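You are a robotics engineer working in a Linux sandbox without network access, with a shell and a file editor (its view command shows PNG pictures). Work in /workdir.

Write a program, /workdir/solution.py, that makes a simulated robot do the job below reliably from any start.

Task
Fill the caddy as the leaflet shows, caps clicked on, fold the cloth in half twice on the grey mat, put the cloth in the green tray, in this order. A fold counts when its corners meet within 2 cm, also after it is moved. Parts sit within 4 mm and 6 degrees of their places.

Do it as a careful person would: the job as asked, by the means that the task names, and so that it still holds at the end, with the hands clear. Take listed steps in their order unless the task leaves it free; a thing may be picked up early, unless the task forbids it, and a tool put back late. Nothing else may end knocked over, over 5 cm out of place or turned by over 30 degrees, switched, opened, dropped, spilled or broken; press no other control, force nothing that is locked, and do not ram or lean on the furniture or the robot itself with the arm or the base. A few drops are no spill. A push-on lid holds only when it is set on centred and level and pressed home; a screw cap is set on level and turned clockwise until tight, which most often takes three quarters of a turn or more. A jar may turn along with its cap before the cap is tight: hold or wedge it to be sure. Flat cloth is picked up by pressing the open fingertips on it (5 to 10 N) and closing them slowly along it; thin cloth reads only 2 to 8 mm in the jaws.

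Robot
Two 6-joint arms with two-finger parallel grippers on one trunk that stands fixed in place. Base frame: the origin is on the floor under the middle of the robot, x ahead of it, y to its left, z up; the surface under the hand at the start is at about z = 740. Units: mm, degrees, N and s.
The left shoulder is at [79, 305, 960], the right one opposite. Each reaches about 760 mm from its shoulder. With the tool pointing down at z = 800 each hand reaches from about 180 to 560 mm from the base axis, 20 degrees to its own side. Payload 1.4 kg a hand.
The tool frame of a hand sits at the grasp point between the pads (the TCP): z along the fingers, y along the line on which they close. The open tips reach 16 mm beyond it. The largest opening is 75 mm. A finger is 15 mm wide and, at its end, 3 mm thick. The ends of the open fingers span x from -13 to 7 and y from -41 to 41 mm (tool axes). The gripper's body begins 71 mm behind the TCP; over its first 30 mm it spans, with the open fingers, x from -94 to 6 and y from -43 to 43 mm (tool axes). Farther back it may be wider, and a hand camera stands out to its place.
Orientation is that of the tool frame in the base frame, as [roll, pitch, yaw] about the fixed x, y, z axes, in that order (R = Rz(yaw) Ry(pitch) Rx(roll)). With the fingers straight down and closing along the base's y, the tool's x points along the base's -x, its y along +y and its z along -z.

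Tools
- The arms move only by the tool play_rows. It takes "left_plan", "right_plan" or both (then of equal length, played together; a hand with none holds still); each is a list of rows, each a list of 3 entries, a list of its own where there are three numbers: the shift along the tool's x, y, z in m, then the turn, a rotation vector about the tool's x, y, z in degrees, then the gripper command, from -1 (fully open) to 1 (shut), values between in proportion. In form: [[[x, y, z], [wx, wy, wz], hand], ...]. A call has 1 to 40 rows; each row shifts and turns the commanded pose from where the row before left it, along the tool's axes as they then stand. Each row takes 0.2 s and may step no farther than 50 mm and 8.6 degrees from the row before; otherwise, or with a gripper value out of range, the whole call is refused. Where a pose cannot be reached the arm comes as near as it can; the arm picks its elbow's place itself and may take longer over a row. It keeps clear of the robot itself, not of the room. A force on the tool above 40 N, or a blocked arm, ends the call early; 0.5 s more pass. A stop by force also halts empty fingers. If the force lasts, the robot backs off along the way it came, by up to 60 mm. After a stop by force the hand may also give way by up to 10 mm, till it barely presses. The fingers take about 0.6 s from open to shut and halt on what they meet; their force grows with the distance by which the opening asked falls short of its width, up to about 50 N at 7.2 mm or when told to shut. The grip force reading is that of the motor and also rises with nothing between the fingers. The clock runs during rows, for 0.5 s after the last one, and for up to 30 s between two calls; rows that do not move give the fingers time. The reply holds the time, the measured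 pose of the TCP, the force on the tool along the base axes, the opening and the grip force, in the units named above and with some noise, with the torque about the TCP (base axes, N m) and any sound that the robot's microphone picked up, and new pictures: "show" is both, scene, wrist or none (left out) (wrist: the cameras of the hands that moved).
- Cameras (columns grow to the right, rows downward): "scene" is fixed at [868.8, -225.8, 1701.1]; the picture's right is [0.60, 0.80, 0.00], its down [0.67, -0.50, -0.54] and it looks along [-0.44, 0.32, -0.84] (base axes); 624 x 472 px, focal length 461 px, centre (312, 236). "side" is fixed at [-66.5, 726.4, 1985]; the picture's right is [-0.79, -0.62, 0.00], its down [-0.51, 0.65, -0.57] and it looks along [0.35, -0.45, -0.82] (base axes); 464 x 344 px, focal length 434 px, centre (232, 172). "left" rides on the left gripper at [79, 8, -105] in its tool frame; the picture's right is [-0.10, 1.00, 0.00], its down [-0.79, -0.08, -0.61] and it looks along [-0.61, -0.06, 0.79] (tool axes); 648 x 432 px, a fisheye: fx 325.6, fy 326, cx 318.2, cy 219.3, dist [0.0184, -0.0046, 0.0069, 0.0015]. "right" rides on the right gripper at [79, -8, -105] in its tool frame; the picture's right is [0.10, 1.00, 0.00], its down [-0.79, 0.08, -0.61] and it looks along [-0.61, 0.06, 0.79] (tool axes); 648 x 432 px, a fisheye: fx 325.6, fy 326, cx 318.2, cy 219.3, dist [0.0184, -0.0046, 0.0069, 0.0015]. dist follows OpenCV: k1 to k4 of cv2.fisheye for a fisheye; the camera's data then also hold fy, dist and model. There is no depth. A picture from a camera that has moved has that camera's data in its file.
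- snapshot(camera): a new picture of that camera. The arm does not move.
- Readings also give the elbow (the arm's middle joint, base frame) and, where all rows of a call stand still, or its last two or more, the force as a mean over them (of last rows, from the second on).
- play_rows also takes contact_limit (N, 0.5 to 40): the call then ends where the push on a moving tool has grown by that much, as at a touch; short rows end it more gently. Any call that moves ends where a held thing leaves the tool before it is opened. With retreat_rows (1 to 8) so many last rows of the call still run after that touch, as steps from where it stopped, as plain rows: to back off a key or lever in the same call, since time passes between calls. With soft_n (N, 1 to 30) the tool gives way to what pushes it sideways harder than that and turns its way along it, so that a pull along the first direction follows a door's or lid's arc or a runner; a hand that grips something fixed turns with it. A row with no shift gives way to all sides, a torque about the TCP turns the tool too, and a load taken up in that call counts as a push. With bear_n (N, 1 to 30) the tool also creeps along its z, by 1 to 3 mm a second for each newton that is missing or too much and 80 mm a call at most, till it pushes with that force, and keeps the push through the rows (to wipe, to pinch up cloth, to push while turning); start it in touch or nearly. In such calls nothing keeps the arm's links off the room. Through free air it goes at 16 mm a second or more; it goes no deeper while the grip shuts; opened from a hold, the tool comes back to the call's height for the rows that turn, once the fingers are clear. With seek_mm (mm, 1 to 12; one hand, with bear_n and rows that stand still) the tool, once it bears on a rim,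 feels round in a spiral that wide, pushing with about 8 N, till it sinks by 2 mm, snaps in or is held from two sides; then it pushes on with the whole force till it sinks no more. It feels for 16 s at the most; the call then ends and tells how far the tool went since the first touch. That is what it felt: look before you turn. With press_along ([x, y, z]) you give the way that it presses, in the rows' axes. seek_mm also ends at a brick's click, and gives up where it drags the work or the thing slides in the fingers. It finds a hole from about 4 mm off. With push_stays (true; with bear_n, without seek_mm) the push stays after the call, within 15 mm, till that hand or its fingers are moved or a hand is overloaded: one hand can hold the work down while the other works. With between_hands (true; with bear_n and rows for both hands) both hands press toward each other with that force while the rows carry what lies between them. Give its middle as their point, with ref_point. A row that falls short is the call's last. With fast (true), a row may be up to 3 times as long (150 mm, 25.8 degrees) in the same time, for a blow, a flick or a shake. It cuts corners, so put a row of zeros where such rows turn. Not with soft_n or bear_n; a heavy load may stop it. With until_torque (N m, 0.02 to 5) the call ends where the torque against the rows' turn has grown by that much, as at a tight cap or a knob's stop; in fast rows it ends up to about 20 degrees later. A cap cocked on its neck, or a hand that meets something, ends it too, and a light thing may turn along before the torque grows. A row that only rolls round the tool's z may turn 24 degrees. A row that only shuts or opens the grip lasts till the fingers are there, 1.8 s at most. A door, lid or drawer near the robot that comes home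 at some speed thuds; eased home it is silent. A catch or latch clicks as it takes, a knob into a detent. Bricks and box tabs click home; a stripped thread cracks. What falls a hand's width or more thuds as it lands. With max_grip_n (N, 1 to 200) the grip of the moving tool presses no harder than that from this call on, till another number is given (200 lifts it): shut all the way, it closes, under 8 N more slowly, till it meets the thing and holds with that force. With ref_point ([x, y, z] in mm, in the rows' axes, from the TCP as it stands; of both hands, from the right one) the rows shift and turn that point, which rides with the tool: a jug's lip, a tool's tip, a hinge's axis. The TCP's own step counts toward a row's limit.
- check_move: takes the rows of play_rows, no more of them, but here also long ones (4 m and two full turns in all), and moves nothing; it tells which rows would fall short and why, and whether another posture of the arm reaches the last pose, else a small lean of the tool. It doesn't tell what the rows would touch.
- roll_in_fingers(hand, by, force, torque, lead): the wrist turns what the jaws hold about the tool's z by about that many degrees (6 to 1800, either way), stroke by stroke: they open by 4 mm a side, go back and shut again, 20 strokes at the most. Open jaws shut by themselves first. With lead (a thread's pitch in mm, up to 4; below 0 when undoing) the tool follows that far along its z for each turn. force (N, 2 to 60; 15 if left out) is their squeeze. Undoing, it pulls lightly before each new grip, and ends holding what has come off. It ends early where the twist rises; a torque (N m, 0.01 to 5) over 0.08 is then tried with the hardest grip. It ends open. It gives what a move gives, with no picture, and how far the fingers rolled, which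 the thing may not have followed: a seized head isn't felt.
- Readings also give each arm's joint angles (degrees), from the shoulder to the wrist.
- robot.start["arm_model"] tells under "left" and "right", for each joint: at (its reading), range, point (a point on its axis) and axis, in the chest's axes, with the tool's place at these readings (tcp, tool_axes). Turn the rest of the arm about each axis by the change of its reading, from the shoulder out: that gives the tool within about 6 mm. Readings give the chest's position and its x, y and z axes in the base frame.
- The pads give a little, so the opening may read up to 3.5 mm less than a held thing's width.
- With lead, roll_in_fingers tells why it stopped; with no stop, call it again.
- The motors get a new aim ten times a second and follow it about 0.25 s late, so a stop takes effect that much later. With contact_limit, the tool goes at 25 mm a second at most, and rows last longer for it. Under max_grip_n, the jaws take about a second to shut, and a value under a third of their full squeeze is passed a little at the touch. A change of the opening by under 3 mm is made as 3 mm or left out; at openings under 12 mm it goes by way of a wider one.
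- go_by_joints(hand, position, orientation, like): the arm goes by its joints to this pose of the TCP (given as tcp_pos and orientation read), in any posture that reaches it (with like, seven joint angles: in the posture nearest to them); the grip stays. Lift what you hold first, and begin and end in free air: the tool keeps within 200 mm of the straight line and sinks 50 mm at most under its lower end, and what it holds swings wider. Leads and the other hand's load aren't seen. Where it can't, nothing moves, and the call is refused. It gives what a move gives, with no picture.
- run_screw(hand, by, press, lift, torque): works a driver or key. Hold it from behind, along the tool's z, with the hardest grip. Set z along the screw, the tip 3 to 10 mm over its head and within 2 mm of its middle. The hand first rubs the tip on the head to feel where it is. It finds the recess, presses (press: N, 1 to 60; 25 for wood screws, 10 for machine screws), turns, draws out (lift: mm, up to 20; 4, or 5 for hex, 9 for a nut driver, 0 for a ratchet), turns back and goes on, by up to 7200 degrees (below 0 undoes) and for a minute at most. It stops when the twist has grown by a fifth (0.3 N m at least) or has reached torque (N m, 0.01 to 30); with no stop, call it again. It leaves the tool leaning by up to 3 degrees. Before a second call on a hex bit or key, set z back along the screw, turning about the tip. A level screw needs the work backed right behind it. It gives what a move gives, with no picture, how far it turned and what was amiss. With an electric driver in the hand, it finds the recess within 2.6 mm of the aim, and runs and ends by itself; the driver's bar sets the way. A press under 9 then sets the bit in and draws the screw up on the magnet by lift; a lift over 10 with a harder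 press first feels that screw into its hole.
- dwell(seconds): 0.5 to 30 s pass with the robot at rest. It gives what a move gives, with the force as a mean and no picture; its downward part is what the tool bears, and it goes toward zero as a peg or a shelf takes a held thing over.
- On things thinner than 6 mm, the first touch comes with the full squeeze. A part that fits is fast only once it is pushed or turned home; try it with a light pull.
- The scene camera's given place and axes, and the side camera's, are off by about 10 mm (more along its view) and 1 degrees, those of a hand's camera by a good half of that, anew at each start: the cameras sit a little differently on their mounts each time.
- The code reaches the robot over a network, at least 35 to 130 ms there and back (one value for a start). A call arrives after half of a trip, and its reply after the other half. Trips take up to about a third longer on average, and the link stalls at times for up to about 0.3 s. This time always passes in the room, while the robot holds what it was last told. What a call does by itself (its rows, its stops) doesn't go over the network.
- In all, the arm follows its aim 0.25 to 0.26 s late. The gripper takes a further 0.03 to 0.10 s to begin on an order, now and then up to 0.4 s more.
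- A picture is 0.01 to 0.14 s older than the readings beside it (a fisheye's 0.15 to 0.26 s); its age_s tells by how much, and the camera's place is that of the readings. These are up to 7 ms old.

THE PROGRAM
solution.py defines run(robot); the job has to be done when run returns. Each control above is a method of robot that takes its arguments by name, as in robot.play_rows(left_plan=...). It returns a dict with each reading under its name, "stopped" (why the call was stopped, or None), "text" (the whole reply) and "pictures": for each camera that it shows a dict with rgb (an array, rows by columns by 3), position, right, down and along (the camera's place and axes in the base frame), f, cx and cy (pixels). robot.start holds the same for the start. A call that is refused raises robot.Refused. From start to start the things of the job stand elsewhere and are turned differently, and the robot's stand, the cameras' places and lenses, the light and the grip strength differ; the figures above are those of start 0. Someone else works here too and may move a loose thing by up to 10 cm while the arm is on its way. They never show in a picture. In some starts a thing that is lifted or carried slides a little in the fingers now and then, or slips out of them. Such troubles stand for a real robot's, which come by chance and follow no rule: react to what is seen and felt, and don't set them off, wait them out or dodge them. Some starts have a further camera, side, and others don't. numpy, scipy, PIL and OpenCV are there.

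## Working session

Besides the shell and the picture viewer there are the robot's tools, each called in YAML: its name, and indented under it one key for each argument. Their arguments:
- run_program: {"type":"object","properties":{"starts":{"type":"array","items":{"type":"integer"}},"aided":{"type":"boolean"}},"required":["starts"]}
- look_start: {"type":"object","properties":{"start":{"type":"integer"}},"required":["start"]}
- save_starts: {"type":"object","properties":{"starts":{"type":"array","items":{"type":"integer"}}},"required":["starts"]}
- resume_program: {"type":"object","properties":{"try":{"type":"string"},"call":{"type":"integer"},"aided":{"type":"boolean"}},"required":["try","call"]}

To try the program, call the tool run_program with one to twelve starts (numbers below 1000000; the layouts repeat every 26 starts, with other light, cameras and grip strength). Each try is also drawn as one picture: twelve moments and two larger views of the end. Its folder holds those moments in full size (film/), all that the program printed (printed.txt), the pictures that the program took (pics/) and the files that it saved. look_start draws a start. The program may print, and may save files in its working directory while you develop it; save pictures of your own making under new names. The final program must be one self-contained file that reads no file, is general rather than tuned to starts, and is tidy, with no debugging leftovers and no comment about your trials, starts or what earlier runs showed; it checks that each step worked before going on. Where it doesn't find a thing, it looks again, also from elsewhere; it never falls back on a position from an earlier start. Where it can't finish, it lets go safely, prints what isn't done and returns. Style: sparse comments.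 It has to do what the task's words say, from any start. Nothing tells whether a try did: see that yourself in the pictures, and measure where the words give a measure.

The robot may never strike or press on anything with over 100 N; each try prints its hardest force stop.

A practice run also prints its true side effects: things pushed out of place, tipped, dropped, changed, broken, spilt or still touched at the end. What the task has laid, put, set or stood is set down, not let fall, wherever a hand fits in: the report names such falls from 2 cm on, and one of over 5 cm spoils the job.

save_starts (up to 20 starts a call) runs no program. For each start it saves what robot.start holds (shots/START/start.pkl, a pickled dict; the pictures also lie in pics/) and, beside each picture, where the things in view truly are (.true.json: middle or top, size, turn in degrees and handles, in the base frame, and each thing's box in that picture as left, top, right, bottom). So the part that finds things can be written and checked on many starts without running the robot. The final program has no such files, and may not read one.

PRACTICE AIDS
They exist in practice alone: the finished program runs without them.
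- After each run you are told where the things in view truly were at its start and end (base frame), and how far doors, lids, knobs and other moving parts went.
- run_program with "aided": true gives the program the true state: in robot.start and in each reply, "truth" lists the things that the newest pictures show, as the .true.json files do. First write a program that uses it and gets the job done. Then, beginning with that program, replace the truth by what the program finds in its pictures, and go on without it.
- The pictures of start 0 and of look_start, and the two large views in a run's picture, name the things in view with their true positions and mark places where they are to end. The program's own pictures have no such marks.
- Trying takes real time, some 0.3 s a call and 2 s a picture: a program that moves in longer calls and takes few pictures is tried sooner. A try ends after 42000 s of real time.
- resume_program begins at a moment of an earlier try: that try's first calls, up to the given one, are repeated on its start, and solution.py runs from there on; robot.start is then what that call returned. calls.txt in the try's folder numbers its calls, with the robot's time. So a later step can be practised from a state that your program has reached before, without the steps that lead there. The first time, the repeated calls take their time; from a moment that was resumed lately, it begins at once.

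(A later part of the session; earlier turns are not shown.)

```bash
cd /workdir && cat src/d_view.py src/e_calib.py
```

```text
class Lens:
    """A hand's fisheye camera."""

    def __init__(self, picture):
        self.K = np.array([picture['f'], picture['fy'], picture['cx'], picture['cy']], float)
        self.dist = np.r_[np.array(picture['dist'], float)[::-1], 1.]
        self.size = picture['rgb'].shape[:2]
        self.cast = np.ones(3, np.float32)

    def pixels(self, X):
        r = np.maximum(np.hypot(X[..., 0], X[..., 1]), 1e-9)
        angle = np.minimum(np.arctan2(r, X[..., 2]), 1.6)
        return self.K[2:] + self.K[:2] * X[..., :2] * (angle * np.polyval(self.dist, angle ** 2) / r)[..., None]

    def rays(self, uv):
        xy = (uv - self.K[2:]) / self.K[:2]
        angle = bent = np.maximum(norm(xy), 1e-9)
        for _ in range(6):
            angle = bent / np.polyval(self.dist, angle ** 2)
        return np.concatenate([xy * (np.sin(angle) / bent)[..., None], np.cos(angle)[..., None]], -1)


def sample(image, uv):
    flat_ = uv.reshape(-1, 2).astype(np.float32)
    padded = np.r_[flat_, np.zeros((-len(flat_) % 512 + 512, 2), np.float32)].reshape(-1, 512, 2)
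    values = cv2.remap(image, padded, None, cv2.INTER_LINEAR)
    return values.reshape((-1,) + image.shape[2:])[:len(flat_)].reshape(uv.shape[:-1] + image.shape[2:])


class View:
    """A picture from a hand's camera, with the arm's state when it was taken."""

    def __init__(self, arm, rgb):
        self.arm, self.lens, self.rgb = arm, arm.lens, rgb
        self.q, self.opening = arm.q.copy(), arm.opening
        self.update()

    def update(self):
        self.tool = self.arm.tool(self.q)
        self.pose = self.tool * self.arm.mount

    def pixels(self, points):
        return self.lens.pixels((points - self.pose.p) @ self.pose.R)

    def ground(self, uv, z):
        ray = self.lens.rays(np.asarray(uv, float)) @ self.pose.R.T
        return self.pose.p + ray * ((z - self.pose.p[2]) / np.minimum(ray[..., 2:], -1e-3))

    @cached_property
    def clear(self):
        """The pixels that the hand leaves free."""
        covered = np.zeros(self.lens.size, np.uint8)
        body = np.concatenate([along([[x, -60, -68], [x, 60, -68]], 10) for x in (10, -94)])
        for part in [finger_points(self.opening, sign, 4) for sign in (-1, 1)] + [body]:
            uv = self.lens.pixels(self.arm.mount.inv().carry(part))
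            cv2.fillConvexPoly(covered, cv2.convexHull(np.round(uv).astype(np.int32)), 1)
        v, u = np.indices(covered.shape)
        covered[(np.hypot(u - self.lens.K[2], v - self.lens.K[3]) > 350) | (v > 395)] = 1
        return 1 - cv2.dilate(covered, np.ones((9, 9), np.uint8), borderValue=1)

    def sees(self, points):
        return sample(self.clear, self.pixels(points)) > 0

    def white(self):
        """The colour of the brightest part of the table in view."""
        grid = np.stack(np.meshgrid(np.arange(0, self.lens.size[1], 4), np.arange(0, self.lens.size[0], 4)), -1)
        spots = self.ground(grid, TABLE)
        values = self.rgb[::4, ::4][(self.clear[::4, ::4] > 0) & (norm(spots - self.pose.p) < 900)].astype(np.float32)
        if len(values) < 100:
            return 180 * self.lens.cast
        level = (values / self.lens.cast).min(1)
        return np.median(values[level >= np.percentile(level, 85)], 0)

    @cached_property
    def colour(self):
        """The picture scaled so that the table is about 1, 1, 1."""
        level = np.clip((self.white() / self.lens.cast).max(), 110, 255)
        return (self.rgb / (self.lens.cast * level)).astype(np.float32)

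    @cached_property
    def dullness(self):
        """Low on all that is dark or coloured."""
        return cv2.GaussianBlur(self.colour ** 1.5, (0, 0), .6).min(2)

    def edges(self, outline, reach):
        """Looks for each point of an outline (point, tangent, way to the brighter side) across the edge."""
        points = outline[:, 0]
        uv = self.pixels(points)
        tangent = unit(self.pixels(points + .1 * outline[:, 1]) - uv)
        normal = tangent[:, ::-1] * [1, -1]
        normal *= np.sign(np.sum(normal * (self.pixels(points + .1 * outline[:, 2]) - uv), 1))[:, None]
        steps = np.arange(-reach - 1.5, reach + 1.6, .5)
        lines = uv[:, None] + steps[:, None] * normal[:, None]
        profile = sum(sample(self.dullness, lines + k * tangent[:, None]) for k in (-1, 0, 1)) / 3
        free = sample(self.clear, lines)
        slope = (profile[:, 4:] - profile[:, :-4]) * free[:, 4:] * free[:, :-4]
        rows = np.arange(len(uv))
        peaks = (slope[:, 1:-1] >= slope[:, 2:]) & (slope[:, 1:-1] > slope[:, :-2])
        best = 1 + (peaks * slope[:, 1:-1] / (1 + (steps[3:-3] / reach) ** 2)).argmax(1)
        before, top, after = (slope[rows, best + k] for k in (-1, 0, 1))
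        offset = steps[best + 2] + .5 * np.clip((after - before) / np.maximum(4 * top - 2 * before - 2 * after, 1e-6), -.5, .5)
        return uv + offset[:, None] * normal, normal, top * peaks[rows, best - 1] / (profile[rows, best + 4] + .3)


def rim(corners, step, bright=1.):
    """Outline of a level, anticlockwise polygon; brighter outside, or inside."""
    corners = np.asarray(corners, float)
    parts = []
    for a, b in zip(corners, np.roll(corners, -1, 0)):
        n = max(int(norm(b - a) / step), 1)
        points = a + (b - a) * ((np.arange(n) + .5) / n)[:, None]
        parts.append(np.stack(np.broadcast_arrays(points, unit(b - a), bright * np.cross(unit(b - a), UP)), 1))
    return np.concatenate(parts)


def rectangle(x0, x1, y0, y1, z):
    return np.array([[x0, y0, z], [x1, y0, z], [x1, y1, z], [x0, y1, z]], float)


def circle(x, y, z, radius, n=24):
    return [x, y, z] + radius * rot(2, np.arange(n) * 360 / n)[..., 0]


def placed(outline, pose):
    return outline @ pose.R.T + np.array([pose.p, [0, 0, 0], [0, 0, 0]])


class Map:
    """A grid over the table, for pictures as from straight above."""

    def __init__(self, x0, x1, y0, y1, step):
        self.step, self.corner = step, np.array([x0, y0], float)
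        self.xy = np.stack(np.meshgrid(np.arange(x0, x1, step), np.arange(y0, y1, step), indexing='ij'), -1).astype(float)

    def spots(self, z):
        return np.dstack([self.xy, np.full(self.xy.shape[:2], z)])

    def layers(self, views, z):
        """Each view's colours at that height; NaN where it sees nothing."""
        layers = []
        for view in views:
            uv = view.pixels(self.spots(z))
            layers.append(np.where(sample(view.clear, uv)[..., None] > 0, sample(view.colour, uv), np.nan))
        return np.array(layers)

    def search(self, terms, yaws):
        """Best place and yaw of a pattern: terms pair an evidence map with a weight function of x and y."""
        best = np.full(self.xy.shape[:2], -np.inf, np.float32), np.zeros(self.xy.shape[:2])
        for yaw in yaws:
            score = 0
            for evidence, radius, weight in terms:
                ticks = np.arange(-int(radius / self.step), int(radius / self.step) + 1) * self.step
                x, y = np.moveaxis(np.stack(np.meshgrid(ticks, ticks, indexing='ij'), -1) @ rot(2, yaw)[:2, :2], -1, 0)
                score = score + cv2.filter2D(np.float32(evidence), -1, np.float32(weight(x, y)), borderType=cv2.BORDER_CONSTANT)
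            best[1][score > best[0]] = yaw
            np.maximum(best[0], score, out=best[0])
        return best

    def peaks(self, scores, yaws, count, apart):
        scores, found = scores.copy(), []
        for _ in range(count):
            i = np.unravel_index(scores.argmax(), scores.shape)
            found.append((float(scores[i]), *self.xy[i], yaws[i]))
            scores[norm(self.xy - self.xy[i]) < apart] = -np.inf
        return found


def share(region):
    return region / max(region.sum(), 1)


def consensus(values, quantile=.5, least=1):
    """A quantile over the views that see each spot; 0 where too few do."""
    count = np.sum(~np.isnan(values), 0)
    index = np.maximum(count - 1, 0) * quantile
    ordered = np.sort(values, 0)
    middle = sum(np.take_along_axis(ordered, f(index).astype(int)[None], 0)[0] for f in (np.floor, np.ceil)) / 2
    return np.where(count >= least, middle, 0)
def match_features(views):
    """Points seen in three or more views: for each sighting its view, pixel, point and blur."""
    sift = cv2.SIFT_create(1500, contrastThreshold=.015, enable_precise_upscale=True)
    spots, sizes, looks = [], [], []
    for view in views:
        keys, look = sift.detectAndCompute(cv2.cvtColor(view.rgb, cv2.COLOR_RGB2GRAY), cv2.erode(view.clear, np.ones((9, 9))))
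        spots.append(np.array([k.pt for k in keys]))
        sizes.append([k.size for k in keys])
        looks.append(np.sqrt(look / look.sum(1, keepdims=True)))
    rays = [view.lens.rays(uv) for view, uv in zip(views, spots)]
    first = np.cumsum([0] + [len(uv) for uv in spots])
    links = []
    for i, j in combinations(range(len(views)), 2):
        normals = unit(np.cross(views[i].pose.p - views[j].pose.p, rays[i] @ views[i].pose.R.T))
        likeness = (looks[i] @ looks[j].T) * (np.abs(normals @ views[j].pose.R @ rays[j].T) < .1)
        a, b = np.arange(len(likeness)), likeness.argmax(1)
        best, mutual = likeness[a, b], likeness.argmax(0)[b] == a
        likeness[a, b] = 0
        good = mutual & (1 - best < .55 * (1 - likeness.max(1)))
        a, b = a[good], b[good]
        if len(a) >= 15:
            _, agree = cv2.findEssentialMat(rays[i][a, :2] / rays[i][a, 2:], rays[j][b, :2] / rays[j][b, 2:], np.eye(3), cv2.RANSAC, .99, .003)
            if agree is not None and agree.sum() >= 12:
                links.append(np.c_[a + first[i], b + first[j]][agree.ravel() > 0])
    if not links:
        raise Stuck('the pictures have nothing in common')
    links = np.concatenate(links)
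    _, point = sparse.csgraph.connected_components(sparse.coo_matrix((np.ones(len(links)), links.T), shape=(first[-1],) * 2), False)
    keep = np.bincount(point)[point] >= 3
    shot = np.repeat(np.arange(len(views)), np.diff(first))
    return shot[keep], np.concatenate(spots)[keep], np.unique(point[keep], return_inverse=True)[1], .25 + .04 * np.concatenate(sizes)[keep]


def block_rows(blocks, columns, width):
    n, height, k = blocks.shape
    rows = np.repeat(np.arange(n * height), k)
    return sparse.csr_matrix((blocks.ravel(), (rows, np.repeat(columns, height, 0).ravel())), shape=(n * height, width))


def find_mat(views):
    grid = Map(120, 950, -650, 500, 6)
    size = lambda x, y: np.maximum(np.abs(x), np.abs(y)) - MAT_HALF
    pattern = lambda x, y: share(np.abs(size(x, y) - 9) < 9) - share(np.abs(size(x, y) + 9) < 9) - share(size(x, y) < 0)
    found = []
    for z in MAT + np.arange(-36, 37, 9):
        white = consensus(np.clip((grid.layers(views, z).min(-1) - .72) * 8, -1, 1), least=2)
        found.append((*grid.peaks(*grid.search([(white, 300, pattern)], np.arange(-45, 45, 1.5)), 1, 1)[0], z))
    score, x, y, yaw, z = max(found)
    if score < 1.5:
        raise Stuck('the grey mat was not found')
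    return flat(x, y, z, yaw)


class Calibration:
    """Bundle adjustment of an arm's joint offsets, camera and stand, from features and the edges of the mat."""

    def __init__(self, arm, views):
        self.arm, self.views, self.given = arm, views, arm.lens.K.copy()
        self.shot, self.uv, self.point, self.blur = match_features(views)
        self.angles = np.array([view.q for view in views])
        self.spread = np.r_[.01, [2.] * 5, [5.] * 3, [.5] * 3, [.5] * 4, [30.] * 3, [3.] * 3, [.05] * self.angles.size]
        self.x = np.zeros(len(self.spread))
        self.stand = Pose()
        self.gather = sparse.csr_matrix((np.ones(len(self.point)), (self.point, np.arange(len(self.point)))))
        eyes = self.cameras(self.x)[self.shot]
        ray = (eyes.R @ arm.lens.rays(self.uv)[..., None])[..., 0]
        across = np.eye(3) - ray[:, :, None] * ray[:, None, :]
        self.points = np.linalg.solve(self.total(across) + 1e-6 * np.eye(3), self.total(across @ eyes.p[..., None]))[..., 0]

    def total(self, values):
        return (self.gather @ values.reshape(len(self.point), -1)).reshape((-1,) + values.shape[1:])

    def cameras(self, x):
        arm, foot = self.arm, SHOULDER[self.arm.side]
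        arm.offsets, arm.lens.K = x[:6].copy(), self.given + x[12:16]
        arm.mount = Pose(MOUNT[arm.side][0] + x[6:9], turn(x[9:12]) @ MOUNT[arm.side][1])
        arm.base = self.stand * Pose(foot + x[16:19], turn(x[19:22])) * Pose(-foot)
        return arm.tool(self.angles + x[22:].reshape(-1, 6)) * arm.mount

    def slopes(self, eyes, shot, points):
        """Pixels of points, their slopes by the point and by the cameras, and the columns of the latter."""
        lens, eyes = self.arm.lens, eyes[shot]
        reach = points - eyes.p
        local = (reach[:, None] @ eyes.R)[:, 0]
        seen = lens.pixels(local)
        by_point = np.stack([(lens.pixels(local + 1e-3 * e) - seen) / 1e-3 for e in np.eye(3)], -1) @ eyes.inv().R
        by_lens = [((seen - lens.K[2:]) / lens.K[:2])[:, None] * np.eye(2), np.ones((len(seen), 1, 1)) * np.eye(2)]
        columns = np.c_[6 * shot[:, None] + np.arange(6), np.tile(self.angles.size + np.arange(4), (len(seen), 1))]
        return seen, by_point, np.concatenate([-by_point, np.cross(by_point, reach[:, None])] + by_lens, -1), columns

    def mat_terms(self, eyes, mat, reach):
        found = []
        for shot, view in enumerate(self.views):
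            outline = placed(rim(rectangle(-MAT_HALF, MAT_HALF, -MAT_HALF, MAT_HALF, 0), 8), mat)
            outline[np.sum((view.pose.p - outline[:, 0]) * outline[:, 2], 1) > 0, 0, 2] = TABLE
            uv, normal, strength = view.edges(outline, reach)
            inner, outer = (sample(view.colour, uv + k * normal) for k in (-3.5, 3.5))
            good = (strength > .05) & (np.ptp(inner, axis=1) < .25 * inner.max(1)) & (outer.min(1) > .55) & (inner.min(1) > .2)
            found.append((np.full(good.sum(), shot), outline[good, 0], uv[good], normal[good]))
        shot, points, uv, normal = map(np.concatenate, zip(*found))
        seen, _, by_eye, columns = self.slopes(eyes, shot, points)
        miss = np.sum((seen - uv) * normal, 1)
        weight = 1 / (1 + (miss / (.4 * reach)) ** 2) / .7
        self.mat_miss = miss
        return block_rows(weight[:, None, None] * (normal[:, None] @ by_eye), columns, self.angles.size + 4), weight * miss

    def step(self, leeway, mat=None, reach=2):
        moved = [self.cameras(self.x + 1e-4 * e) for e in np.eye(len(self.x))]
        eyes = self.cameras(self.x)
        motion = np.array([np.c_[m.p - eyes.p, np.radians(turn_of(m.R @ eyes.inv().R))].ravel() for m in moved]).T / 1e-4
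        motion = np.r_[motion, np.eye(len(self.x))[12:16]]
        seen, by_point, by_eye, columns = self.slopes(eyes, self.shot, self.points[self.point])
        self.miss = norm(seen - self.uv)
        weight = (1 / (1 + (self.miss / (leeway * self.blur)) ** 2) / self.blur)[:, None, None]
        A = block_rows(weight * by_eye, columns, len(motion))
        B = block_rows(weight * by_point, 3 * self.point[:, None] + np.arange(3), self.points.size)
        error = ((seen - self.uv) * weight[:, 0]).ravel()
        self.loose = np.linalg.inv(self.total(weight ** 2 * np.swapaxes(by_point, 1, 2) @ by_point) + 1e-4 * np.eye(3))
        V, W = sparse.bsr_matrix((self.loose, np.arange(len(self.points)), np.arange(len(self.points) + 1))), A.T @ B
        H, pull = A.T @ A - W @ V @ W.T, A.T @ error - W @ (V @ (B.T @ error))
        if mat:
            C, miss = self.mat_terms(eyes, mat, reach)
            H, pull = H + C.T @ C, pull + C.T @ miss
        self.H = motion.T @ H.toarray() @ motion + np.diag(self.spread ** -2)
        change = -np.linalg.solve(self.H, motion.T @ pull + self.x / self.spread ** 2)
        self.x += change
        self.points -= (V @ (B.T @ error + W.T @ (motion @ change))).reshape(-1, 3)
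        self.cameras(self.x)
        for view, q in zip(self.views, self.angles + self.x[22:].reshape(-1, 6)):
            view.q = q
            view.update()

    def solve(self, mat=None):
        """Calibrates the arm. The mat, where another arm has found it, ties both to one frame."""
        whites = np.array([view.white() for view in self.views])
        self.arm.lens.cast = np.median(whites / whites.mean(1, keepdims=True), 0).astype(np.float32)
        for leeway in (40, 20, 10, 6, 4, 3):
            self.step(leeway)
        own = find_mat(self.views)
        mat = mat or Pose([*own.p[:2], MAT], own.R)
        self.stand = mat * flat(0, 0, 0, 90 * round(bearing((mat.inv() * own).R[:, 0]) / 90)) * own.inv()
        self.points = self.stand.carry(self.points)
        self.step(3)
        for reach in (14, 10, 6, 4, 3, 2, 2):
            self.step(max(reach, 2), mat, reach)
        if np.median(self.miss) > 1 or np.sum(np.abs(self.mat_miss) < 1) < 20 * len(self.views):
            raise Stuck('the pictures do not fit together')
        return mat

    def landmarks(self):
        return self.points[(np.trace(self.loose, axis1=1, axis2=2) < 4) & (self.total(1. * (self.miss < 1)) >= 3)]
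```

```bash
cd /workdir && cat src/f_things.py dev/rec.py dev/survey1.py build.py off.py t3.py
```

```text
INKS = ('black', 'blue', 'red', 'green')
HUES = {'red': (1, 11), 'orange': (24, 9), 'yellow': (46, 9), 'green': (137, 25), 'blue': (226, 7.5), 'cloth': (214, 14)}
HOLES = {ink: np.array([-66. + 44 * k, 30., 46.]) for k, ink in enumerate(INKS)}
FLOOR, DECK = 4., 20.
POCKET, RING = np.array([-27., -20., FLOOR]), np.array([61., -20., FLOOR])
MARKER_LENGTH, CAP_LENGTH, CAP_SEAT = 128., 40., 100.


def painted(outline):
    """Edges that show from wherever they can be seen."""
    return np.concatenate([outline, outline[:, 2:], -outline[:, 2:]], 1)


def creases(points, tangent, one, other):
    """Edges that show only as the silhouette between two faces."""
    return np.stack(np.broadcast_arrays(points, tangent, one + other, one, other), -2).reshape(-1, 5, 3)


def lathe(profile, ends):
    """Edges of a coloured piece of revolution; each end is 'free' or borders on 'white'."""
    out, step = rot(2, np.arange(48) * 7.5)[..., 0], rot(2, 3.75)
    z, r = np.array(profile, float).T
    sides = [unit(out * (z[k + 1] - z[k]) - UP * (r[k + 1] - r[k])) for k in range(len(z) - 1)]
    edges = []
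    for k, side in enumerate(sides):
        a, b = out * r[k] + UP * z[k], out * r[k + 1] + UP * z[k + 1]
        n = int((z[k + 1] - z[k]) / 2)
        edges += [creases(a + (b - a) * (i + .5) / n, unit(b - a), side @ step, side @ step.T) for i in range(n)]
    for k, sign in ((0, -1), (-1, 1)):
        points, tangent, away = (out * r[k] + UP * z[k])[::2], np.cross(UP, out)[::2], sign * UP
        if ends[k] == 'free':
            edges.append(creases(points, tangent, sides[k][::2], away))
        elif ends[k] == 'white':
            edges.append(painted(np.stack(np.broadcast_arrays(points, tangent, away), 1)))
    return np.concatenate(edges)


def brick(x, y, z):
    edges = []
    for height, face in ((0, -UP), (z, UP)):
        points, tangent, side = np.moveaxis(rim(rectangle(-x, x, -y, y, height), 4), 1, 0)
        edges.append(creases(points, tangent, side, face))
    for a, b in ((1, 1), (1, -1), (-1, 1), (-1, -1)):
        edges.append(creases(np.linspace([a * x, b * y, 3], [a * x, b * y, z - 3], 6), UP, np.array([a, 0., 0.]), np.array([0., b, 0.])))
    return np.concatenate(edges)


def beads(z0, z1, radius):
    return np.array([[0, 0, z, radius] for z in np.linspace(z0 + radius, z1 - radius, int((z1 - z0) / radius))])


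class Shape:
    def __init__(self, edges, solids, balls=None):
        self.edges, self.solids, self.balls = edges, solids, balls

    def outline(self, eye):
        sight = eye - self.edges[:, 0]
        return self.edges[np.sum(sight * self.edges[:, 3], 1) * np.sum(sight * self.edges[:, 4], 1) < 0, :3]


MARKER = Shape(np.r_[lathe([(0, 8.5), (21.5, 8.5)], ('free', 'white')), lathe([(79.5, 8.6), (99, 8.6)], ('white', None)),
                     lathe([(102, 7), (110, 7), (121, 3)], (None, None))],
               [rod(0, 100, 8.5), rod(100, 113, 7), rod(113, MARKER_LENGTH, 4)], np.r_[beads(0, 112, 9), beads(110, MARKER_LENGTH, 5)])
CAP = Shape(lathe([(.4, 10), (CAP_LENGTH - .4, 10)], ('free', 'free')), [rod(.4, CAP_LENGTH - .4, 10)], beads(0, CAP_LENGTH, 10))
BOTTLE = Shape(lathe([(0, 18.25), (77, 18.25)], ('free', None)), [rod(0, 82, 18.25), rod(82, 102, 11), rod(102, 117, 7)],
               np.r_[beads(0, 90, 18.25), beads(88, 117, 10)])
ERASER = Shape(brick(54.3, 21.9, 29.8), [box(-54.5, 54.5, -22.2, 22.2, 0, 30)],
               np.array([[x, y, 15.5, 15.5] for x in np.linspace(-42, 42, 6) for y in (-9, 9)]))
CADDY = Shape(painted(np.concatenate([rim(circle(*hole, 9.5, 16), 9) for hole in HOLES.values()] + [
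    rim(rectangle(-90, 90, 10, 50, 46), 5, -1), rim(circle(*RING[:2], DECK, 20.3), 9), rim(rectangle(-84, 30, -44.5, 4.5, DECK), 5),
    rim(rectangle(-90, 90, -50, 40, DECK), 5, -1)])),
    [box(-90, 90, 10, 50, 0, 46), box(-90, 90, -50, 10, 0, DECK)])


class Thing:
    def __init__(self, name, shape, colour=None):
        self.name, self.shape, self.colour = name, shape, colour
        self.pose = None

    def solids(self):
        return [solid.at(self.pose) for solid in self.shape.solids] if self.pose else []


def hidden(points, eye, solids, margin):
    rays = points[:, None] + unit(eye - points)[:, None] * np.arange(2., 150, 3)[:, None]
    return gap(solids, np.dstack([rays, np.zeros(rays.shape[:2])]), 3.) < margin


def fit(shape, pose, views, spread, reaches=(8, 4, 2), others=(), held=False):
    """Moves a shape onto its edges in the views; returns its pose and the share of its outline that was found."""
    x, spread = np.zeros(6), np.array(spread, float)
    moved = lambda x: Pose(pose.p + x[:3], turn(x[3:]) @ pose.R)
    for reach in reaches:
        terms, expected = [], 0
        for view in views:
            frame = view.tool if held else Pose()
            where = frame * moved(x)
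            eye = where.inv().carry(view.pose.p[None])[0]
            outline = shape.outline(eye)
            outline = outline[view.sees(where.carry(outline[:, 0])) & ~hidden(outline[:, 0], eye, shape.solids, -.7)]
            outline = outline[~hidden(where.carry(outline[:, 0]), view.pose.p, others, 2)]
            if len(outline):
                uv, normal, strength = view.edges(placed(outline, where), reach)
                good = strength > .025
                terms.append((view, frame, outline[good, 0], uv[good], normal[good], np.minimum(strength[good] / .12, 1)))
                expected += len(outline)
        if expected < 12:
            return pose, 0.
        misses = lambda x: np.concatenate([np.sum((view.pixels((frame * moved(x)).carry(points)) - uv) * normal, 1)
                                           for view, frame, points, uv, normal, _ in terms])
        trust = np.concatenate([term[-1] for term in terms])
        for leeway in (.6 * reach, .4 * reach, .3 * reach):
            miss = misses(x)
            weight = trust / (1 + (miss / leeway) ** 2) / .7
            J = np.stack([misses(x + 1e-3 * e) - miss for e in np.eye(6)], 1) * weight[:, None] / 1e-3
            x -= np.linalg.solve(J.T @ J + np.diag(spread ** -2), J.T @ (weight * miss) + x / spread ** 2)
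    return moved(x), float(np.sum(np.abs(misses(x)) < 1.2) / expected)


def tint(colour, name):
    """How surely pixels have that colour, from 0 to 1; NaN stays."""
    if name == 'black':
        return np.clip((.48 - colour.max(-1)) * 7, 0, 1) * np.clip((.16 - np.ptp(colour, axis=-1)) * 15, 0, 1)
    if name == 'white':
        return np.clip((colour.min(-1) - .55) * 6, 0, 1) * np.clip((.2 - np.ptp(colour, axis=-1)) * 12, 0, 1)
    hsv = cv2.cvtColor(np.float32(np.nan_to_num(colour)).reshape(-1, 1, 3), cv2.COLOR_RGB2HSV).reshape(colour.shape)
    hue, width = HUES[name]
    return np.clip(3.5 - 3 * np.abs(wrap(hsv[..., 0] - hue)) / width, 0, 1) * np.clip((hsv[..., 1] - .22) * 7, 0, 1) + 0 * colour[..., 0]


def patch(x, y, x0, x1, half):
    return (x >= x0) & (x <= x1) & (np.abs(y) <= half)


def lying(x, y, z, yaw):
    return Pose([x, y, z], rot(2, yaw) @ rot(1, 90))


def guesses(thing, views, grid, count=3):
    """Likely poses of a thing that rests on the table, from its colours as seen from above."""
    def evidence(z, name=thing.colour):
        return consensus(tint(grid.layers(views, z), name), .4)

    def blob(x0, x1, half, fringe=7):
        return lambda x, y: share(patch(x, y, x0, x1, half)) - .7 * share(
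            patch(x, y, x0 - 2 * fringe, x1 + 2 * fringe, half + 2 * fringe) & ~patch(x, y, x0 - fringe, x1 + fringe, half + fringe))

    def best(terms, yaws, apart=15):
        return [peak[1:] for peak in grid.peaks(*grid.search(terms, yaws), count, apart) if peak[0] > .3]

    if thing.shape is MARKER:
        terms = [(evidence(TABLE + 12), 80, lambda x, y: .4 * share(patch(x, y, -62, -43, 7)) + .4 * share(patch(x, y, 20, 42, 7))
                  + .2 * share(patch(x, y, 42, 58, 4)) - .7 * share(patch(x, y, -34, 12, 8)) - .4 * share(patch(x, y, 48, 64, 14) & (np.abs(y) > 8))),
                 (evidence(TABLE + 14, 'white') - 1, 80, lambda x, y: .4 * share(patch(x, y, -34, 12, 5)))]
        return [lying(x, y, TABLE + 12, yaw) * Pose(-64 * UP) for x, y, yaw in best(terms, np.arange(0, 360, 5))]
    if thing.shape is CAP:
        return [lying(x, y, TABLE + 10, yaw) * Pose(-20 * UP) for x, y, yaw in best([(evidence(TABLE + 10), 50, blob(-20, 20, 10))], np.arange(0, 180, 7.5))]
    if thing.shape is BOTTLE:
        disc = lambda x, y: (share(np.hypot(x, y) < 18) - .5 * share(np.abs(np.hypot(x, y) - 27) < 6)) / 3
        return [flat(x, y, TABLE) for x, y, _ in best([(evidence(TABLE + z), 40, disc) for z in (8, 40, 72)], [0])]
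    if thing.shape is ERASER:
        return [flat(x, y, TABLE, yaw) for x, y, yaw in best([(evidence(TABLE + 30), 90, blob(-55, 55, 22.5, 6))], np.arange(0, 180, 4))]
    off = lambda x, y: np.hypot(wrap(x + 22, 44), y)
    row = lambda x, y: share(patch(x, y, -88, 88, 18) & (off(x, y) > 12)) - share((off(x, y) < 8) & (np.abs(x) < 88))
    light = consensus(grid.layers(views, TABLE + 46).min(-1))
    rows = best([(1.4 * light, 95, row)], np.arange(0, 180, 2), 12)
    return [flat(x, y, TABLE, yaw + flip) * Pose([0, -30, 0]) for x, y, yaw in rows for flip in (0, 180)]
import pickle, time, os, traceback
np.set_printoptions(precision=1, suppress=True, linewidth=200)
class Rec:
    def __init__(self, robot, n0=0):
        self._r = robot; self.n = n0; self.start = robot.start; self.Refused = robot.Refused
        self._f = open('log.pkl', 'wb'); self._t = open('text.txt', 'w'); self.truth = {}
        self._save('start', {}, robot.start)
    def _save(self, name, kw, r):
        r2 = dict(r)
        r2['pictures'] = {k: {**{a: b for a, b in v.items() if a != 'rgb'}, 'png': cv2.imencode('.png', v['rgb'])[1]} for k, v in r.get('pictures', {}).items()} if name == 'start' else list(r.get('pictures', {}))
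        pickle.dump((self.n, name, kw, r2), self._f); self._f.flush()
        for t in r.get('truth') or []: self.truth[t['name']] = t
        extra = [l for l in r.get('text', '').split('\n') if l and not l.startswith(('left_', 'right_', 'chest', 'clock', 'left joints', 'right joints'))]
        print(self.n, name, {k: (len(v) if k.endswith('plan') else v) for k, v in kw.items()}, r.get('clock'), r.get('stopped'), extra, file=self._t, flush=True)
    def __getattr__(self, name):
        f = getattr(self._r, name)
        def g(**kw):
            self.n += 1
            r = f(**kw); self._save(name, kw, r); self.last = r
            return r
        return g
_out = open('out.txt', 'w')
def log(*a): print(*a, file=_out, flush=True)
def run(robot):
    robot = Rec(robot); st = robot.start
    arms = {s: Arm(s, st) for s in ('left', 'right')}
    views = []; ctl = []
    def play(arm, path, show=None, still=0):
        orders = arm.orders(path); orders += [orders[-1]] * still
        for k in range(0, len(orders), 40):
            part = orders[k:k + 40]
            r = robot.play_rows(**{arm.side + '_plan': arm.rows(part)}, **({'show': show} if show and k + 40 >= len(orders) else {}))
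            arm.order = part[-1]; arm.read(r)
            if r['stopped'] or 'out of reach' in r['text']: log('STOP', r['text']); arm.order = arm.q.copy(); return r
        ctl.append((arm.side, path[-1], arm.order.copy(), arm.q.copy(), arm.lead.copy(), r[arm.side + '_ft_force'], r[arm.side + '_wrist_torque'], len(path)))
        return r
    c = st['pictures']['scene']; im = c['rgb'].astype(float)
    m = (im[..., 2] > 1.5 * im[..., 0]) & (im[..., 2] > 1.1 * im[..., 1]) & (im[..., 2] > 50)
    n, lab, stats, cen = cv2.connectedComponentsWithStats(m.astype(np.uint8)); u, v = cen[1 + stats[1:, 4].argmax()]
    d = np.array(c['along']) + np.array(c['right']) * (u - c['cx']) / c['f'] + np.array(c['down']) * (v - c['cy']) / c['f']
    cloth = np.array(c['position']) + d * (742 - c['position'][2]) / d[2]; log('cloth', cloth)
    rng = np.random.default_rng(1)
    park = {'left': np.array([0, -28, 98, 85, 0, 0.]), 'right': np.array([-25, -28, 98, 85, 0, 0.])}
    for side in ('right', 'left'): play(arms[side], arms[side].sweep([park[side]]))
    for side in ('right', 'left'):
        arm = arms[side]; N = 6000
        ymid = cloth[1] + (230 if side == 'left' else -100)
        p = np.c_[rng.uniform(280, 600, N), ymid + rng.uniform(-280, 200, N), rng.uniform(925, 1060, N)]
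        T = Pose(p, aim(rng.uniform(-70, 70, N), rng.uniform(-20, 45, N), rng.uniform(-25, 25, N)))
        q = arm.joints(T); cam = T * arm.mount
        ray = T.R @ unit([-.45, 0, .9]); hit = cam.p + ray * ((740 - cam.p[:, 2]) / ray[:, 2])[:, None]
        ok = (slack(q) > 6) & (ray[:, 2] < -.4) & (np.abs(hit[:, 0] - cloth[0] - 40) < 130) & (np.abs(hit[:, 1] - ymid) < 150)
        q = q[ok]; B = arm.balls(q, 75)
        ok = ((B[..., 1] + B[..., 3]).max(1) < cloth[1] + 580) & ((B[..., 2] - B[..., 3]).min(1) > 900) & ((B[..., 0] + B[..., 3]).max(1) < 740) & ((B[:, :-7, 0] - B[:, :-7, 3]).min(1) > 170) & (q[:, 1] > -25)
        q = q[ok]; log(side, len(q))
        w = np.array([1.5, 1, 1, 1, 1.5, .7]); pick = [0]
        for _ in range(17): pick.append(int(norm((q[:, None] - q[pick]) * w).min(1).argmax()))
        todo = list(q[pick])
        while todo:
            goal = todo.pop(int(np.argmin([norm(t - arm.q) for t in todo])))
            r = play(arm, arm.sweep([goal]), 'wrist', 2)
            views.append((side, arm.q.copy(), arm.opening, r['pictures'][side]['rgb']))
            if len(todo) % 3 == 0:
                for k in range(2): play(arm, [goal])
                g2 = arm.tool(goal).shifted(rng.normal(0, 2, 3)); play(arm, arm.line(g2)); play(arm, arm.line(g2))
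        play(arm, arm.sweep([park[side]]))
    pickle.dump((views, ctl), open('survey.pkl', 'wb'))
import sys,glob
parts=[open(f).read().strip('\n') for f in sorted(glob.glob('/workdir/src/[a-z]_*.py'))]
import re
def join(parts):
    out=parts[0]
    for p in parts[1:]: out+='\n\n\n'+p
    return out+'\n'
open('/workdir/lib.py','w').write(join(parts))
if len(sys.argv)>1 and sys.argv[1]=='final': open('/workdir/solution.py','w').write(join(parts))
elif len(sys.argv)>1: open('/workdir/solution.py','w').write(join(parts+[open('/workdir/dev/'+f+'.py').read() for f in ['rec']+sys.argv[1:]]))
from lib import *
import pickle,glob,sys,time
from mont import mont
import camlib
np.set_printoptions(precision=2,suppress=True,linewidth=170)
def load(f):
    f=open(f,'rb');L=[]
    while True:
        try:L.append(pickle.load(f))
        except EOFError:return L
def start_of(d):
    st=load(d+'/log.pkl')[0][3]
    for p in st['pictures'].values(): p['rgb']=cv2.imdecode(p['png'],1)
    return st
def survey(d,side,sel=slice(None)):
    arm=Arm(side,start_of(d));V=[]
    for s,q,o,rgb in pickle.load(open(d+'/survey.pkl','rb'))[0]:
        if s==side: arm.q,arm.opening=q,o;V.append(View(arm,rgb))
    return arm,V[sel]
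def cal(s,side='left'): return pickle.load(open(f'tmp/cal_{s}_{side}.pkl','rb'))
def to_world(mat,T):
    m=T['grey mat']['top'];return mat*flat(m[0],m[1],MAT).inv()
from off import *
def things(): return [Thing('marker caddy',CADDY),Thing('board eraser',ERASER,'yellow'),Thing('board spray bottle',BOTTLE,'orange')]+[Thing(c+' marker',MARKER,c) for c in INKS]+[Thing(c+' marker cap',CAP,c) for c in INKS]
MID={id(CADDY):23,id(ERASER):15.5,id(BOTTLE):58,id(MARKER):64,id(CAP):20}
def err(th,pose,t,W):
    p=W.inv()*pose;c=p.carry(np.array([[0,0,MID[id(th.shape)]]]))[0]
    yaw=bearing(p.R[:,2]) if th.shape in(CAP,MARKER) else bearing(p.R[:,0])
    return np.r_[c-t['centre'],wrap(yaw-t['yaw'],360 if th.shape is CADDY else 90)]
def draw(v,shape,pose,im=None,s=1):
    im=cv2.resize(v.rgb[...,::-1],None,fx=s,fy=s,interpolation=cv2.INTER_CUBIC) if im is None else im
    eye=pose.inv().carry(v.pose.p[None])[0];o=shape.outline(eye);o=o[~hidden(o[:,0],eye,shape.solids,-.7)]
    for u in (v.pixels(pose.carry(o[:,0]))+.5)*s-.5: cv2.circle(im,tuple(np.round(u).astype(int)),1,(255,0,255),-1)
    return im
if __name__=='__main__':
  for s in (0,1,12,16):
    arm,V,P,mat=cal(s);T=camlib.truth(s);W=to_world(mat,T)
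    g=Map(mat.p[0]-290,mat.p[0]+290,mat.p[1]+50,mat.p[1]+580,2)
    for th in things():
        t0=time.time();G=guesses(th,V,g);t1=time.time();c=G[0].p
        near=sorted([v for v in V if v.sees(c[None])[0]],key=lambda v:norm(v.pose.p-c))[:6]
        F=[fit(th.shape,p,near,[10,10,3,1,1,10]) for p in G];p,sc=max(F,key=lambda f:f[1])
        print(s,th.name.ljust(18),err(th,p,T[th.name],W).round(1),np.round([f[1] for f in F],2),'%.1f %.1f'%(t1-t0,time.time()-t1))
```

View /workdir/start0/pics/000_scene.png

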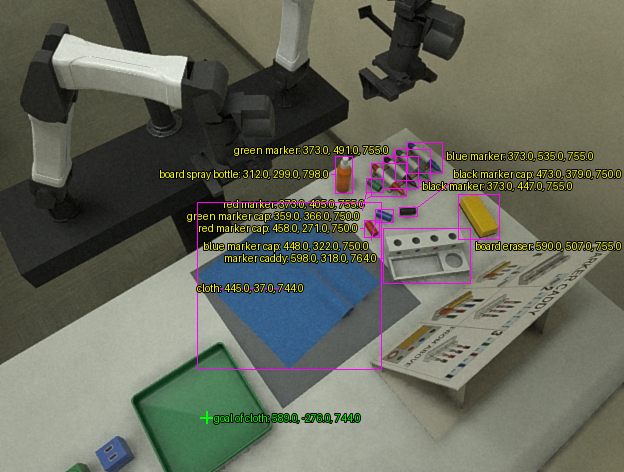

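```bash
cd /workdir && cat layouts.py camlib.py mont.py && python3 layouts.py && python3 -c "
import camlib,json
T=camlib.truth(0)
for k,v in T.items(): print(k,{a:b for a,b in v.items() if a not in('name','box')})
"; cat dev/probe.py; cat dev/ctl1.py
```

```text
from camlib import *
for s in range(26):
    T=truth(s)
    def f(n):
        t=T.get(n)
        if t is None: return '-'
        m=t.get('centre') or t.get('top_centre') or [v for v in t.values() if isinstance(v,list) and len(v)==3][0]
        return '%d,%d'%(m[0],m[1])+(',%d'%t['yaw'] if 'yaw' in t and n not in ('board spray bottle','grey mat','tray') else '')
    print(s,' | '.join(f(n) for n in ['grey mat','marker caddy','board eraser','board spray bottle','black marker cap','blue marker cap','red marker cap','green marker cap','cloth','tray']))
print(T['grey mat'],T['tray'])
import numpy as np, cv2, json, pickle, glob
def proj(c, P):
    P=np.asarray(P,float)
    Rm=np.array([c['right'],c['down'],c['along']])
    q=(P-np.array(c['position']))@Rm.T
    if c.get('model')=='fisheye':
        r=np.hypot(q[...,0],q[...,1]); th=np.arctan2(r,q[...,2]); k=c['dist']
        td=th*(1+k[0]*th**2+k[1]*th**4+k[2]*th**6+k[3]*th**8)
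        s=td/np.maximum(r,1e-9)
        return np.stack([c['cx']+c['f']*q[...,0]*s,c['cy']+c['fy']*q[...,1]*s],-1)
    return np.stack([c['cx']+c['f']*q[...,0]/q[...,2],c['cy']+c['f']*q[...,1]/q[...,2]],-1)
def truth(s):
    T={}
    for f in glob.glob(f'/workdir/shots/{s}/pics/*.true.json'):
        for t in json.load(open(f))['things']: T[t['name']]=t
    return T
def start(s): return pickle.load(open(f'/workdir/shots/{s}/start.pkl','rb'))
import sys, cv2, numpy as np
def mont(files, cols, out, scale=1.0, labels=None):
    ims=[cv2.imread(f) if isinstance(f,str) else f for f in files]
    ims=[cv2.resize(i,None,fx=scale,fy=scale,interpolation=cv2.INTER_AREA if scale<1 else cv2.INTER_CUBIC) for i in ims]
    h=max(i.shape[0] for i in ims); w=max(i.shape[1] for i in ims)
    rows=(len(ims)+cols-1)//cols
    M=np.zeros((rows*h,cols*w,3),np.uint8)
    for k,i in enumerate(ims):
        r,c=divmod(k,cols); M[r*h:r*h+i.shape[0],c*w:c*w+i.shape[1]]=i
        if labels: cv2.putText(M,str(labels[k]),(c*w+5,r*h+20),0,0.6,(0,255,255),2)
    cv2.imwrite(out,M)
0 484,45 | 598,318,62 | 590,507,161 | 312,299 | 473,379,96 | 448,322,25 | 458,271,-10 | 359,366,-173 | 445,37 | 589,-276
1 584,-255 | 689,77,-174 | 657,225,-103 | 375,-120 | 454,25,161 | 392,-14,-91 | 631,-65,-139 | 362,231,118 | 613,-254 | 654,-588
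2 484,-5 | 621,293,115 | 516,470,110 | 448,219 | 411,278,159 | 315,304,10 | 389,217,65 | 287,60,-91 | 471,-35 | 602,-321
3 484,-5 | 557,248,-171 | 669,444,115 | 512,400 | 531,483,92 | 363,272,-70 | 464,522,-166 | 273,469,80 | 473,-29 | 680,-327
4 484,45 | 601,348,131 | 580,525,60 | 388,284 | 320,331,-85 | 431,357,-128 | 476,251,85 | 487,554,136 | 511,55 | 662,-274
5 434,-105 | 531,163,-99 | 517,336,-20 | 419,202 | 343,101,99 | 231,158,-84 | 426,338,-93 | 353,176,-27 | 416,-91 | 625,-400
6 434,-5 | 545,317,88 | 494,482,7 | 415,212 | 208,421,-66 | 341,232,-174 | 415,297,-3 | 333,305,-129 | 410,6 | 505,-336
7 484,-55 | 600,240,-34 | 492,425,103 | 419,254 | 304,213,-160 | 267,444,-97 | 596,382,16 | 416,181,-50 | 500,-75 | 533,-362
8 484,45 | 509,365,-87 | 637,502,-116 | 415,343 | 613,318,94 | 420,271,-88 | 431,579,-26 | 342,284,-119 | 509,49 | 582,-289
9 484,-5 | 582,322,65 | 562,470,-5 | 333,272 | 276,460,119 | 436,239,45 | 266,327,-142 | 263,205,-49 | 459,-14 | 659,-333
10 484,-5 | 579,254,-179 | 529,449,-17 | 423,208 | 666,360,-51 | 280,279,-36 | 370,283,-145 | 334,205,-9 | 518,-1 | 676,-319
11 484,-5 | 539,300,-90 | 629,298,-92 | 408,210 | 654,428,-149 | 272,336,53 | 321,265,180 | 325,205,-41 | 458,2 | 663,-322
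12 534,95 | 571,362,-6 | 563,501,-7 | 325,233 | 327,352,163 | 429,307,-158 | 325,452,-124 | 723,469,-174 | 534,95 | 695,-223
13 484,45 | 539,350,-90 | 590,506,178 | 324,269 | 297,352,-135 | 408,255,131 | 680,458,-103 | 641,355,-53 | 471,13 | 588,-255
14 484,-55 | 522,297,-86 | 652,215,-85 | 535,440 | 367,246,-37 | 290,194,41 | 377,160,153 | 428,218,-153 | 520,-78 | 715,-398
15 484,-55 | 584,212,44 | 639,396,-171 | 513,364 | 440,250,77 | 390,174,-156 | 291,245,103 | 272,350,65 | 450,-87 | 641,-386
16 434,-105 | 461,209,-90 | 592,278,123 | 276,198 | 455,365,0 | 239,141,23 | 629,163,-41 | 311,132,-89 | 464,-108 | 643,-401
17 484,-55 | 545,237,-96 | 605,419,142 | 338,228 | 270,293,165 | 417,198,142 | 645,216,117 | 354,155,98 | 521,-68 | 549,-382
18 584,-5 | 691,256,2 | 718,420,51 | 516,222 | 392,222,-145 | 440,222,-79 | 358,466,-42 | 533,302,-52 | 584,-5 | 759,-339
19 484,-5 | 594,340,20 | 714,474,-168 | 455,248 | 329,261,-118 | 257,318,-71 | 521,462,68 | 276,413,-89 | 507,-25 | 647,-322
20 434,-55 | 478,255,-85 | 468,405,8 | 364,215 | 289,151,169 | 383,150,16 | 564,329,-90 | 579,263,-129 | 396,-65 | 592,-380
21 484,-55 | 605,261,-141 | 635,418,-29 | 365,224 | 474,282,130 | 299,168,-164 | 459,169,7 | 377,165,116 | 524,-80 | 708,-372
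22 534,-105 | 589,200,-90 | 595,369,-155 | 480,180 | 350,95,29 | 322,309,0 | 674,239,13 | 475,123,-176 | 582,-85 | 609,-443
23 484,-105 | 540,184,-91 | 633,368,-149 | 518,320 | 306,106,169 | 408,153,133 | 688,108,177 | 425,99,-174 | 439,-120 | 595,-416
24 434,-105 | 494,211,-103 | 544,371,-23 | 612,156 | 314,115,28 | 235,128,-21 | 294,151,-113 | 276,432,-65 | 481,-129 | 644,-424
25 484,-55 | 531,236,-93 | 633,394,-176 | 641,237 | 423,211,-44 | 662,304,117 | 472,390,93 | 269,402,58 | 486,-24 | 612,-365
{'name': 'grey mat', 'top': [484.0, -55.0, 742.0], 'size': [380.0, 380.0], 'yaw': -90.0} {'name': 'tray', 'top': [612.0, -365.0, 744.0], 'size': [197.0, 197.0], 'yaw': -86.0}
marker caddy {'centre': [598.0, 318.0, 764.0], 'size': [180.0, 100.0, 46.0], 'yaw': 62.0, 'tilt': 1, 'foot_top_z': [740.0, 788.0]}
black marker {'centre': [373.0, 447.0, 755.0], 'size': [18.0, 18.0, 128.0], 'yaw': -90.0, 'tilt': 90, 'foot_top_z': [745.0, 765.0]}
blue marker {'centre': [373.0, 535.0, 755.0], 'size': [18.0, 18.0, 128.0], 'yaw': -90.0, 'tilt': 90, 'foot_top_z': [745.0, 765.0]}
red marker {'centre': [373.0, 405.0, 755.0], 'size': [18.0, 18.0, 128.0], 'yaw': -90.0, 'tilt': 90, 'foot_top_z': [745.0, 765.0]}
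green marker {'centre': [373.0, 491.0, 755.0], 'size': [18.0, 18.0, 128.0], 'yaw': -90.0, 'tilt': 90, 'foot_top_z': [745.0, 765.0]}
board eraser {'centre': [590.0, 507.0, 755.0], 'size': [110.0, 45.0, 31.0], 'yaw': 161.0, 'tilt': 0, 'foot_top_z': [740.0, 771.0]}
board spray bottle {'centre': [312.0, 299.0, 798.0], 'size': [38.0, 38.0, 116.0], 'yaw': 27.0, 'tilt': 0, 'foot_top_z': [740.0, 856.0]}
black marker cap {'centre': [473.0, 379.0, 750.0], 'size': [20.0, 20.0, 40.0], 'yaw': 96.0, 'tilt': 90, 'foot_top_z': [740.0, 760.0]}
blue marker cap {'centre': [448.0, 322.0, 750.0], 'size': [20.0, 20.0, 40.0], 'yaw': 25.0, 'tilt': 90, 'foot_top_z': [740.0, 760.0]}
red marker cap {'centre': [458.0, 271.0, 750.0], 'size': [20.0, 20.0, 40.0], 'yaw': -10.0, 'tilt': 90, 'foot_top_z': [740.0, 760.0]}
green marker cap {'centre': [359.0, 366.0, 750.0], 'size': [20.0, 20.0, 40.0], 'yaw': -173.0, 'tilt': 90, 'foot_top_z': [740.0, 760.0]}
cloth {'centre': [445.0, 37.0, 744.0], 'corners': [[580.0, 196.0, 743.0], [273.0, 169.0, 741.0], [312.0, -134.0, 743.0], [617.0, -90.0, 743.0]], 'top_z': 758.0, 'own_corners': [[273.0, 169.0, 741.0], [312.0, -134.0, 743.0], [617.0, -90.0, 743.0], [580.0, 196.0, 743.0]], 'lies_open': 0.99}
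grey mat {'top': [484.0, 45.0, 742.0], 'size': [380.0, 380.0], 'yaw': -90.0}
tray {'top': [589.0, -276.0, 744.0], 'size': [197.0, 197.0], 'yaw': -92.0}
def run(robot):
    robot = Rec(robot); st = robot.start
    arms = {s: Arm(s, st) for s in ('left', 'right')}
    def go(arm, q):
        o = arm.sweep([q]); r = robot.play_rows(**{arm.side + '_plan': arm.rows(o)}); arm.order = q; arm.read(r)
    go(arms['right'], np.array([-25, -28, 98, 85, 0, 0.]))
    arm = arms['left']; go(arm, inverse('left', np.array([400., 300, 980]), aim(0, 10)))
    rng = np.random.default_rng(0); D = []
    while len(D) < 220:
        if len(D) % 2:
            R = aim(rng.uniform(-120, 120), rng.uniform(-35, 30), rng.uniform(-20, 20)); z = rng.uniform(750, 830)
        else:
            R = aim(rng.uniform(-50, 50), rng.uniform(45, 95)); z = rng.uniform(810, 880)
        y = rng.uniform(50, 560); xs = np.arange(520, 150, -12.)
        P = Pose(np.c_[xs, 0 * xs + y, 0 * xs + z], R)[...]; q = inverse('left', P.p, P.R)
        ok = np.nonzero(slack(q) > 1)[0]
        if len(ok) < 6: continue
        q = q[ok[0]:ok[-1] + 1]
        if not (slack(q) > 1).all(): continue
        lead = np.linspace(arm.order, q[0], 7)[1:]
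        r = robot.check_move(left_plan=arm.rows(np.r_[lead, q[1:]]))
        D.append((np.r_[lead, q[1:]], r['text']))
    pickle.dump(D, open('D.pkl', 'wb'))
def run(robot):
    robot = Rec(robot); st = robot.start
    np.set_printoptions(precision=2)
    arm = Arm('left', st); D = []
    def raw(orders, tag='', still=0, **kw):
        orders = list(orders) + [orders[-1]] * still
        r = robot.play_rows(left_plan=arm.rows(orders), **kw); arm.order = orders[-1]; arm.lead[:] = 0; arm.read(r)
        D.append((tag, arm.order.copy(), arm.q.copy(), r['left_ft_force'], r['left_wrist_torque'], r.get('left_mean force'), r['clock'], r['stopped']))
        pickle.dump(D, open('D.pkl', 'wb'))
        return r
    o = Arm('right', st); robot.play_rows(right_plan=o.rows(o.sweep([np.array([-25, -28, 98, 85, 0, 0.])])))
    q0 = arm.joints(Pose([500, 300, 930], aim(0, 50)))
    raw(arm.sweep([q0]), 'go', 2)
    for j in range(6):
        for d in list(np.arange(1, 9) * .15) + list(1.2 - np.arange(1, 9) * .15):
            raw([q0 + d * np.eye(6)[j]], 'j%d' % j)
    R = aim(0, 20); p = np.array([300., 60, 900])
    arm.grip = 1.
    raw(arm.sweep([arm.joints(Pose([330, 150, 950], R))]), 'go')
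    for pitch, x in ((10, 420), (55, 520)):
        R = aim(-20, pitch); p = np.array([x, 60., 900])
        raw(arm.sweep([arm.joints(Pose(p, R))]), 'go')
        raw(arm.line(Pose([x, 60, 800], R)), 'go')
        for z in range(795, 725, -5):
            r = raw([arm.joints(Pose([x, 60, z], R))], 'press', 2)
            if r['stopped'] or r['left_ft_force'][2] > 25: break
        raw(arm.line(Pose([x, 60, 800], R), start=arm.tool(arm.order)), 'go')
        r = raw(arm.line(Pose([x, 60, 730], R), start=arm.tool(arm.order)), 'touch', contact_limit=5)
        arm.order = arm.q.copy()
        raw([arm.order], 'hold', 2)
        raw(arm.line(arm.tool().shifted(20 * UP)), 'lift')
        down = (R.T @ -UP).tolist()
        raw([arm.order], 'bear', 9, bear_n=8, press_along=down)
        arm.order = arm.q.copy()
        raw([arm.order], 'hold', 2)
        raw([arm.order], 'bear', 14, bear_n=25, press_along=down)
        arm.order = arm.q.copy()
        raw([arm.order], 'hold', 2)
        raw(arm.line(arm.tool().shifted(40 * UP)), 'lift')
    pickle.dump(D, open('D.pkl', 'wb'))
```

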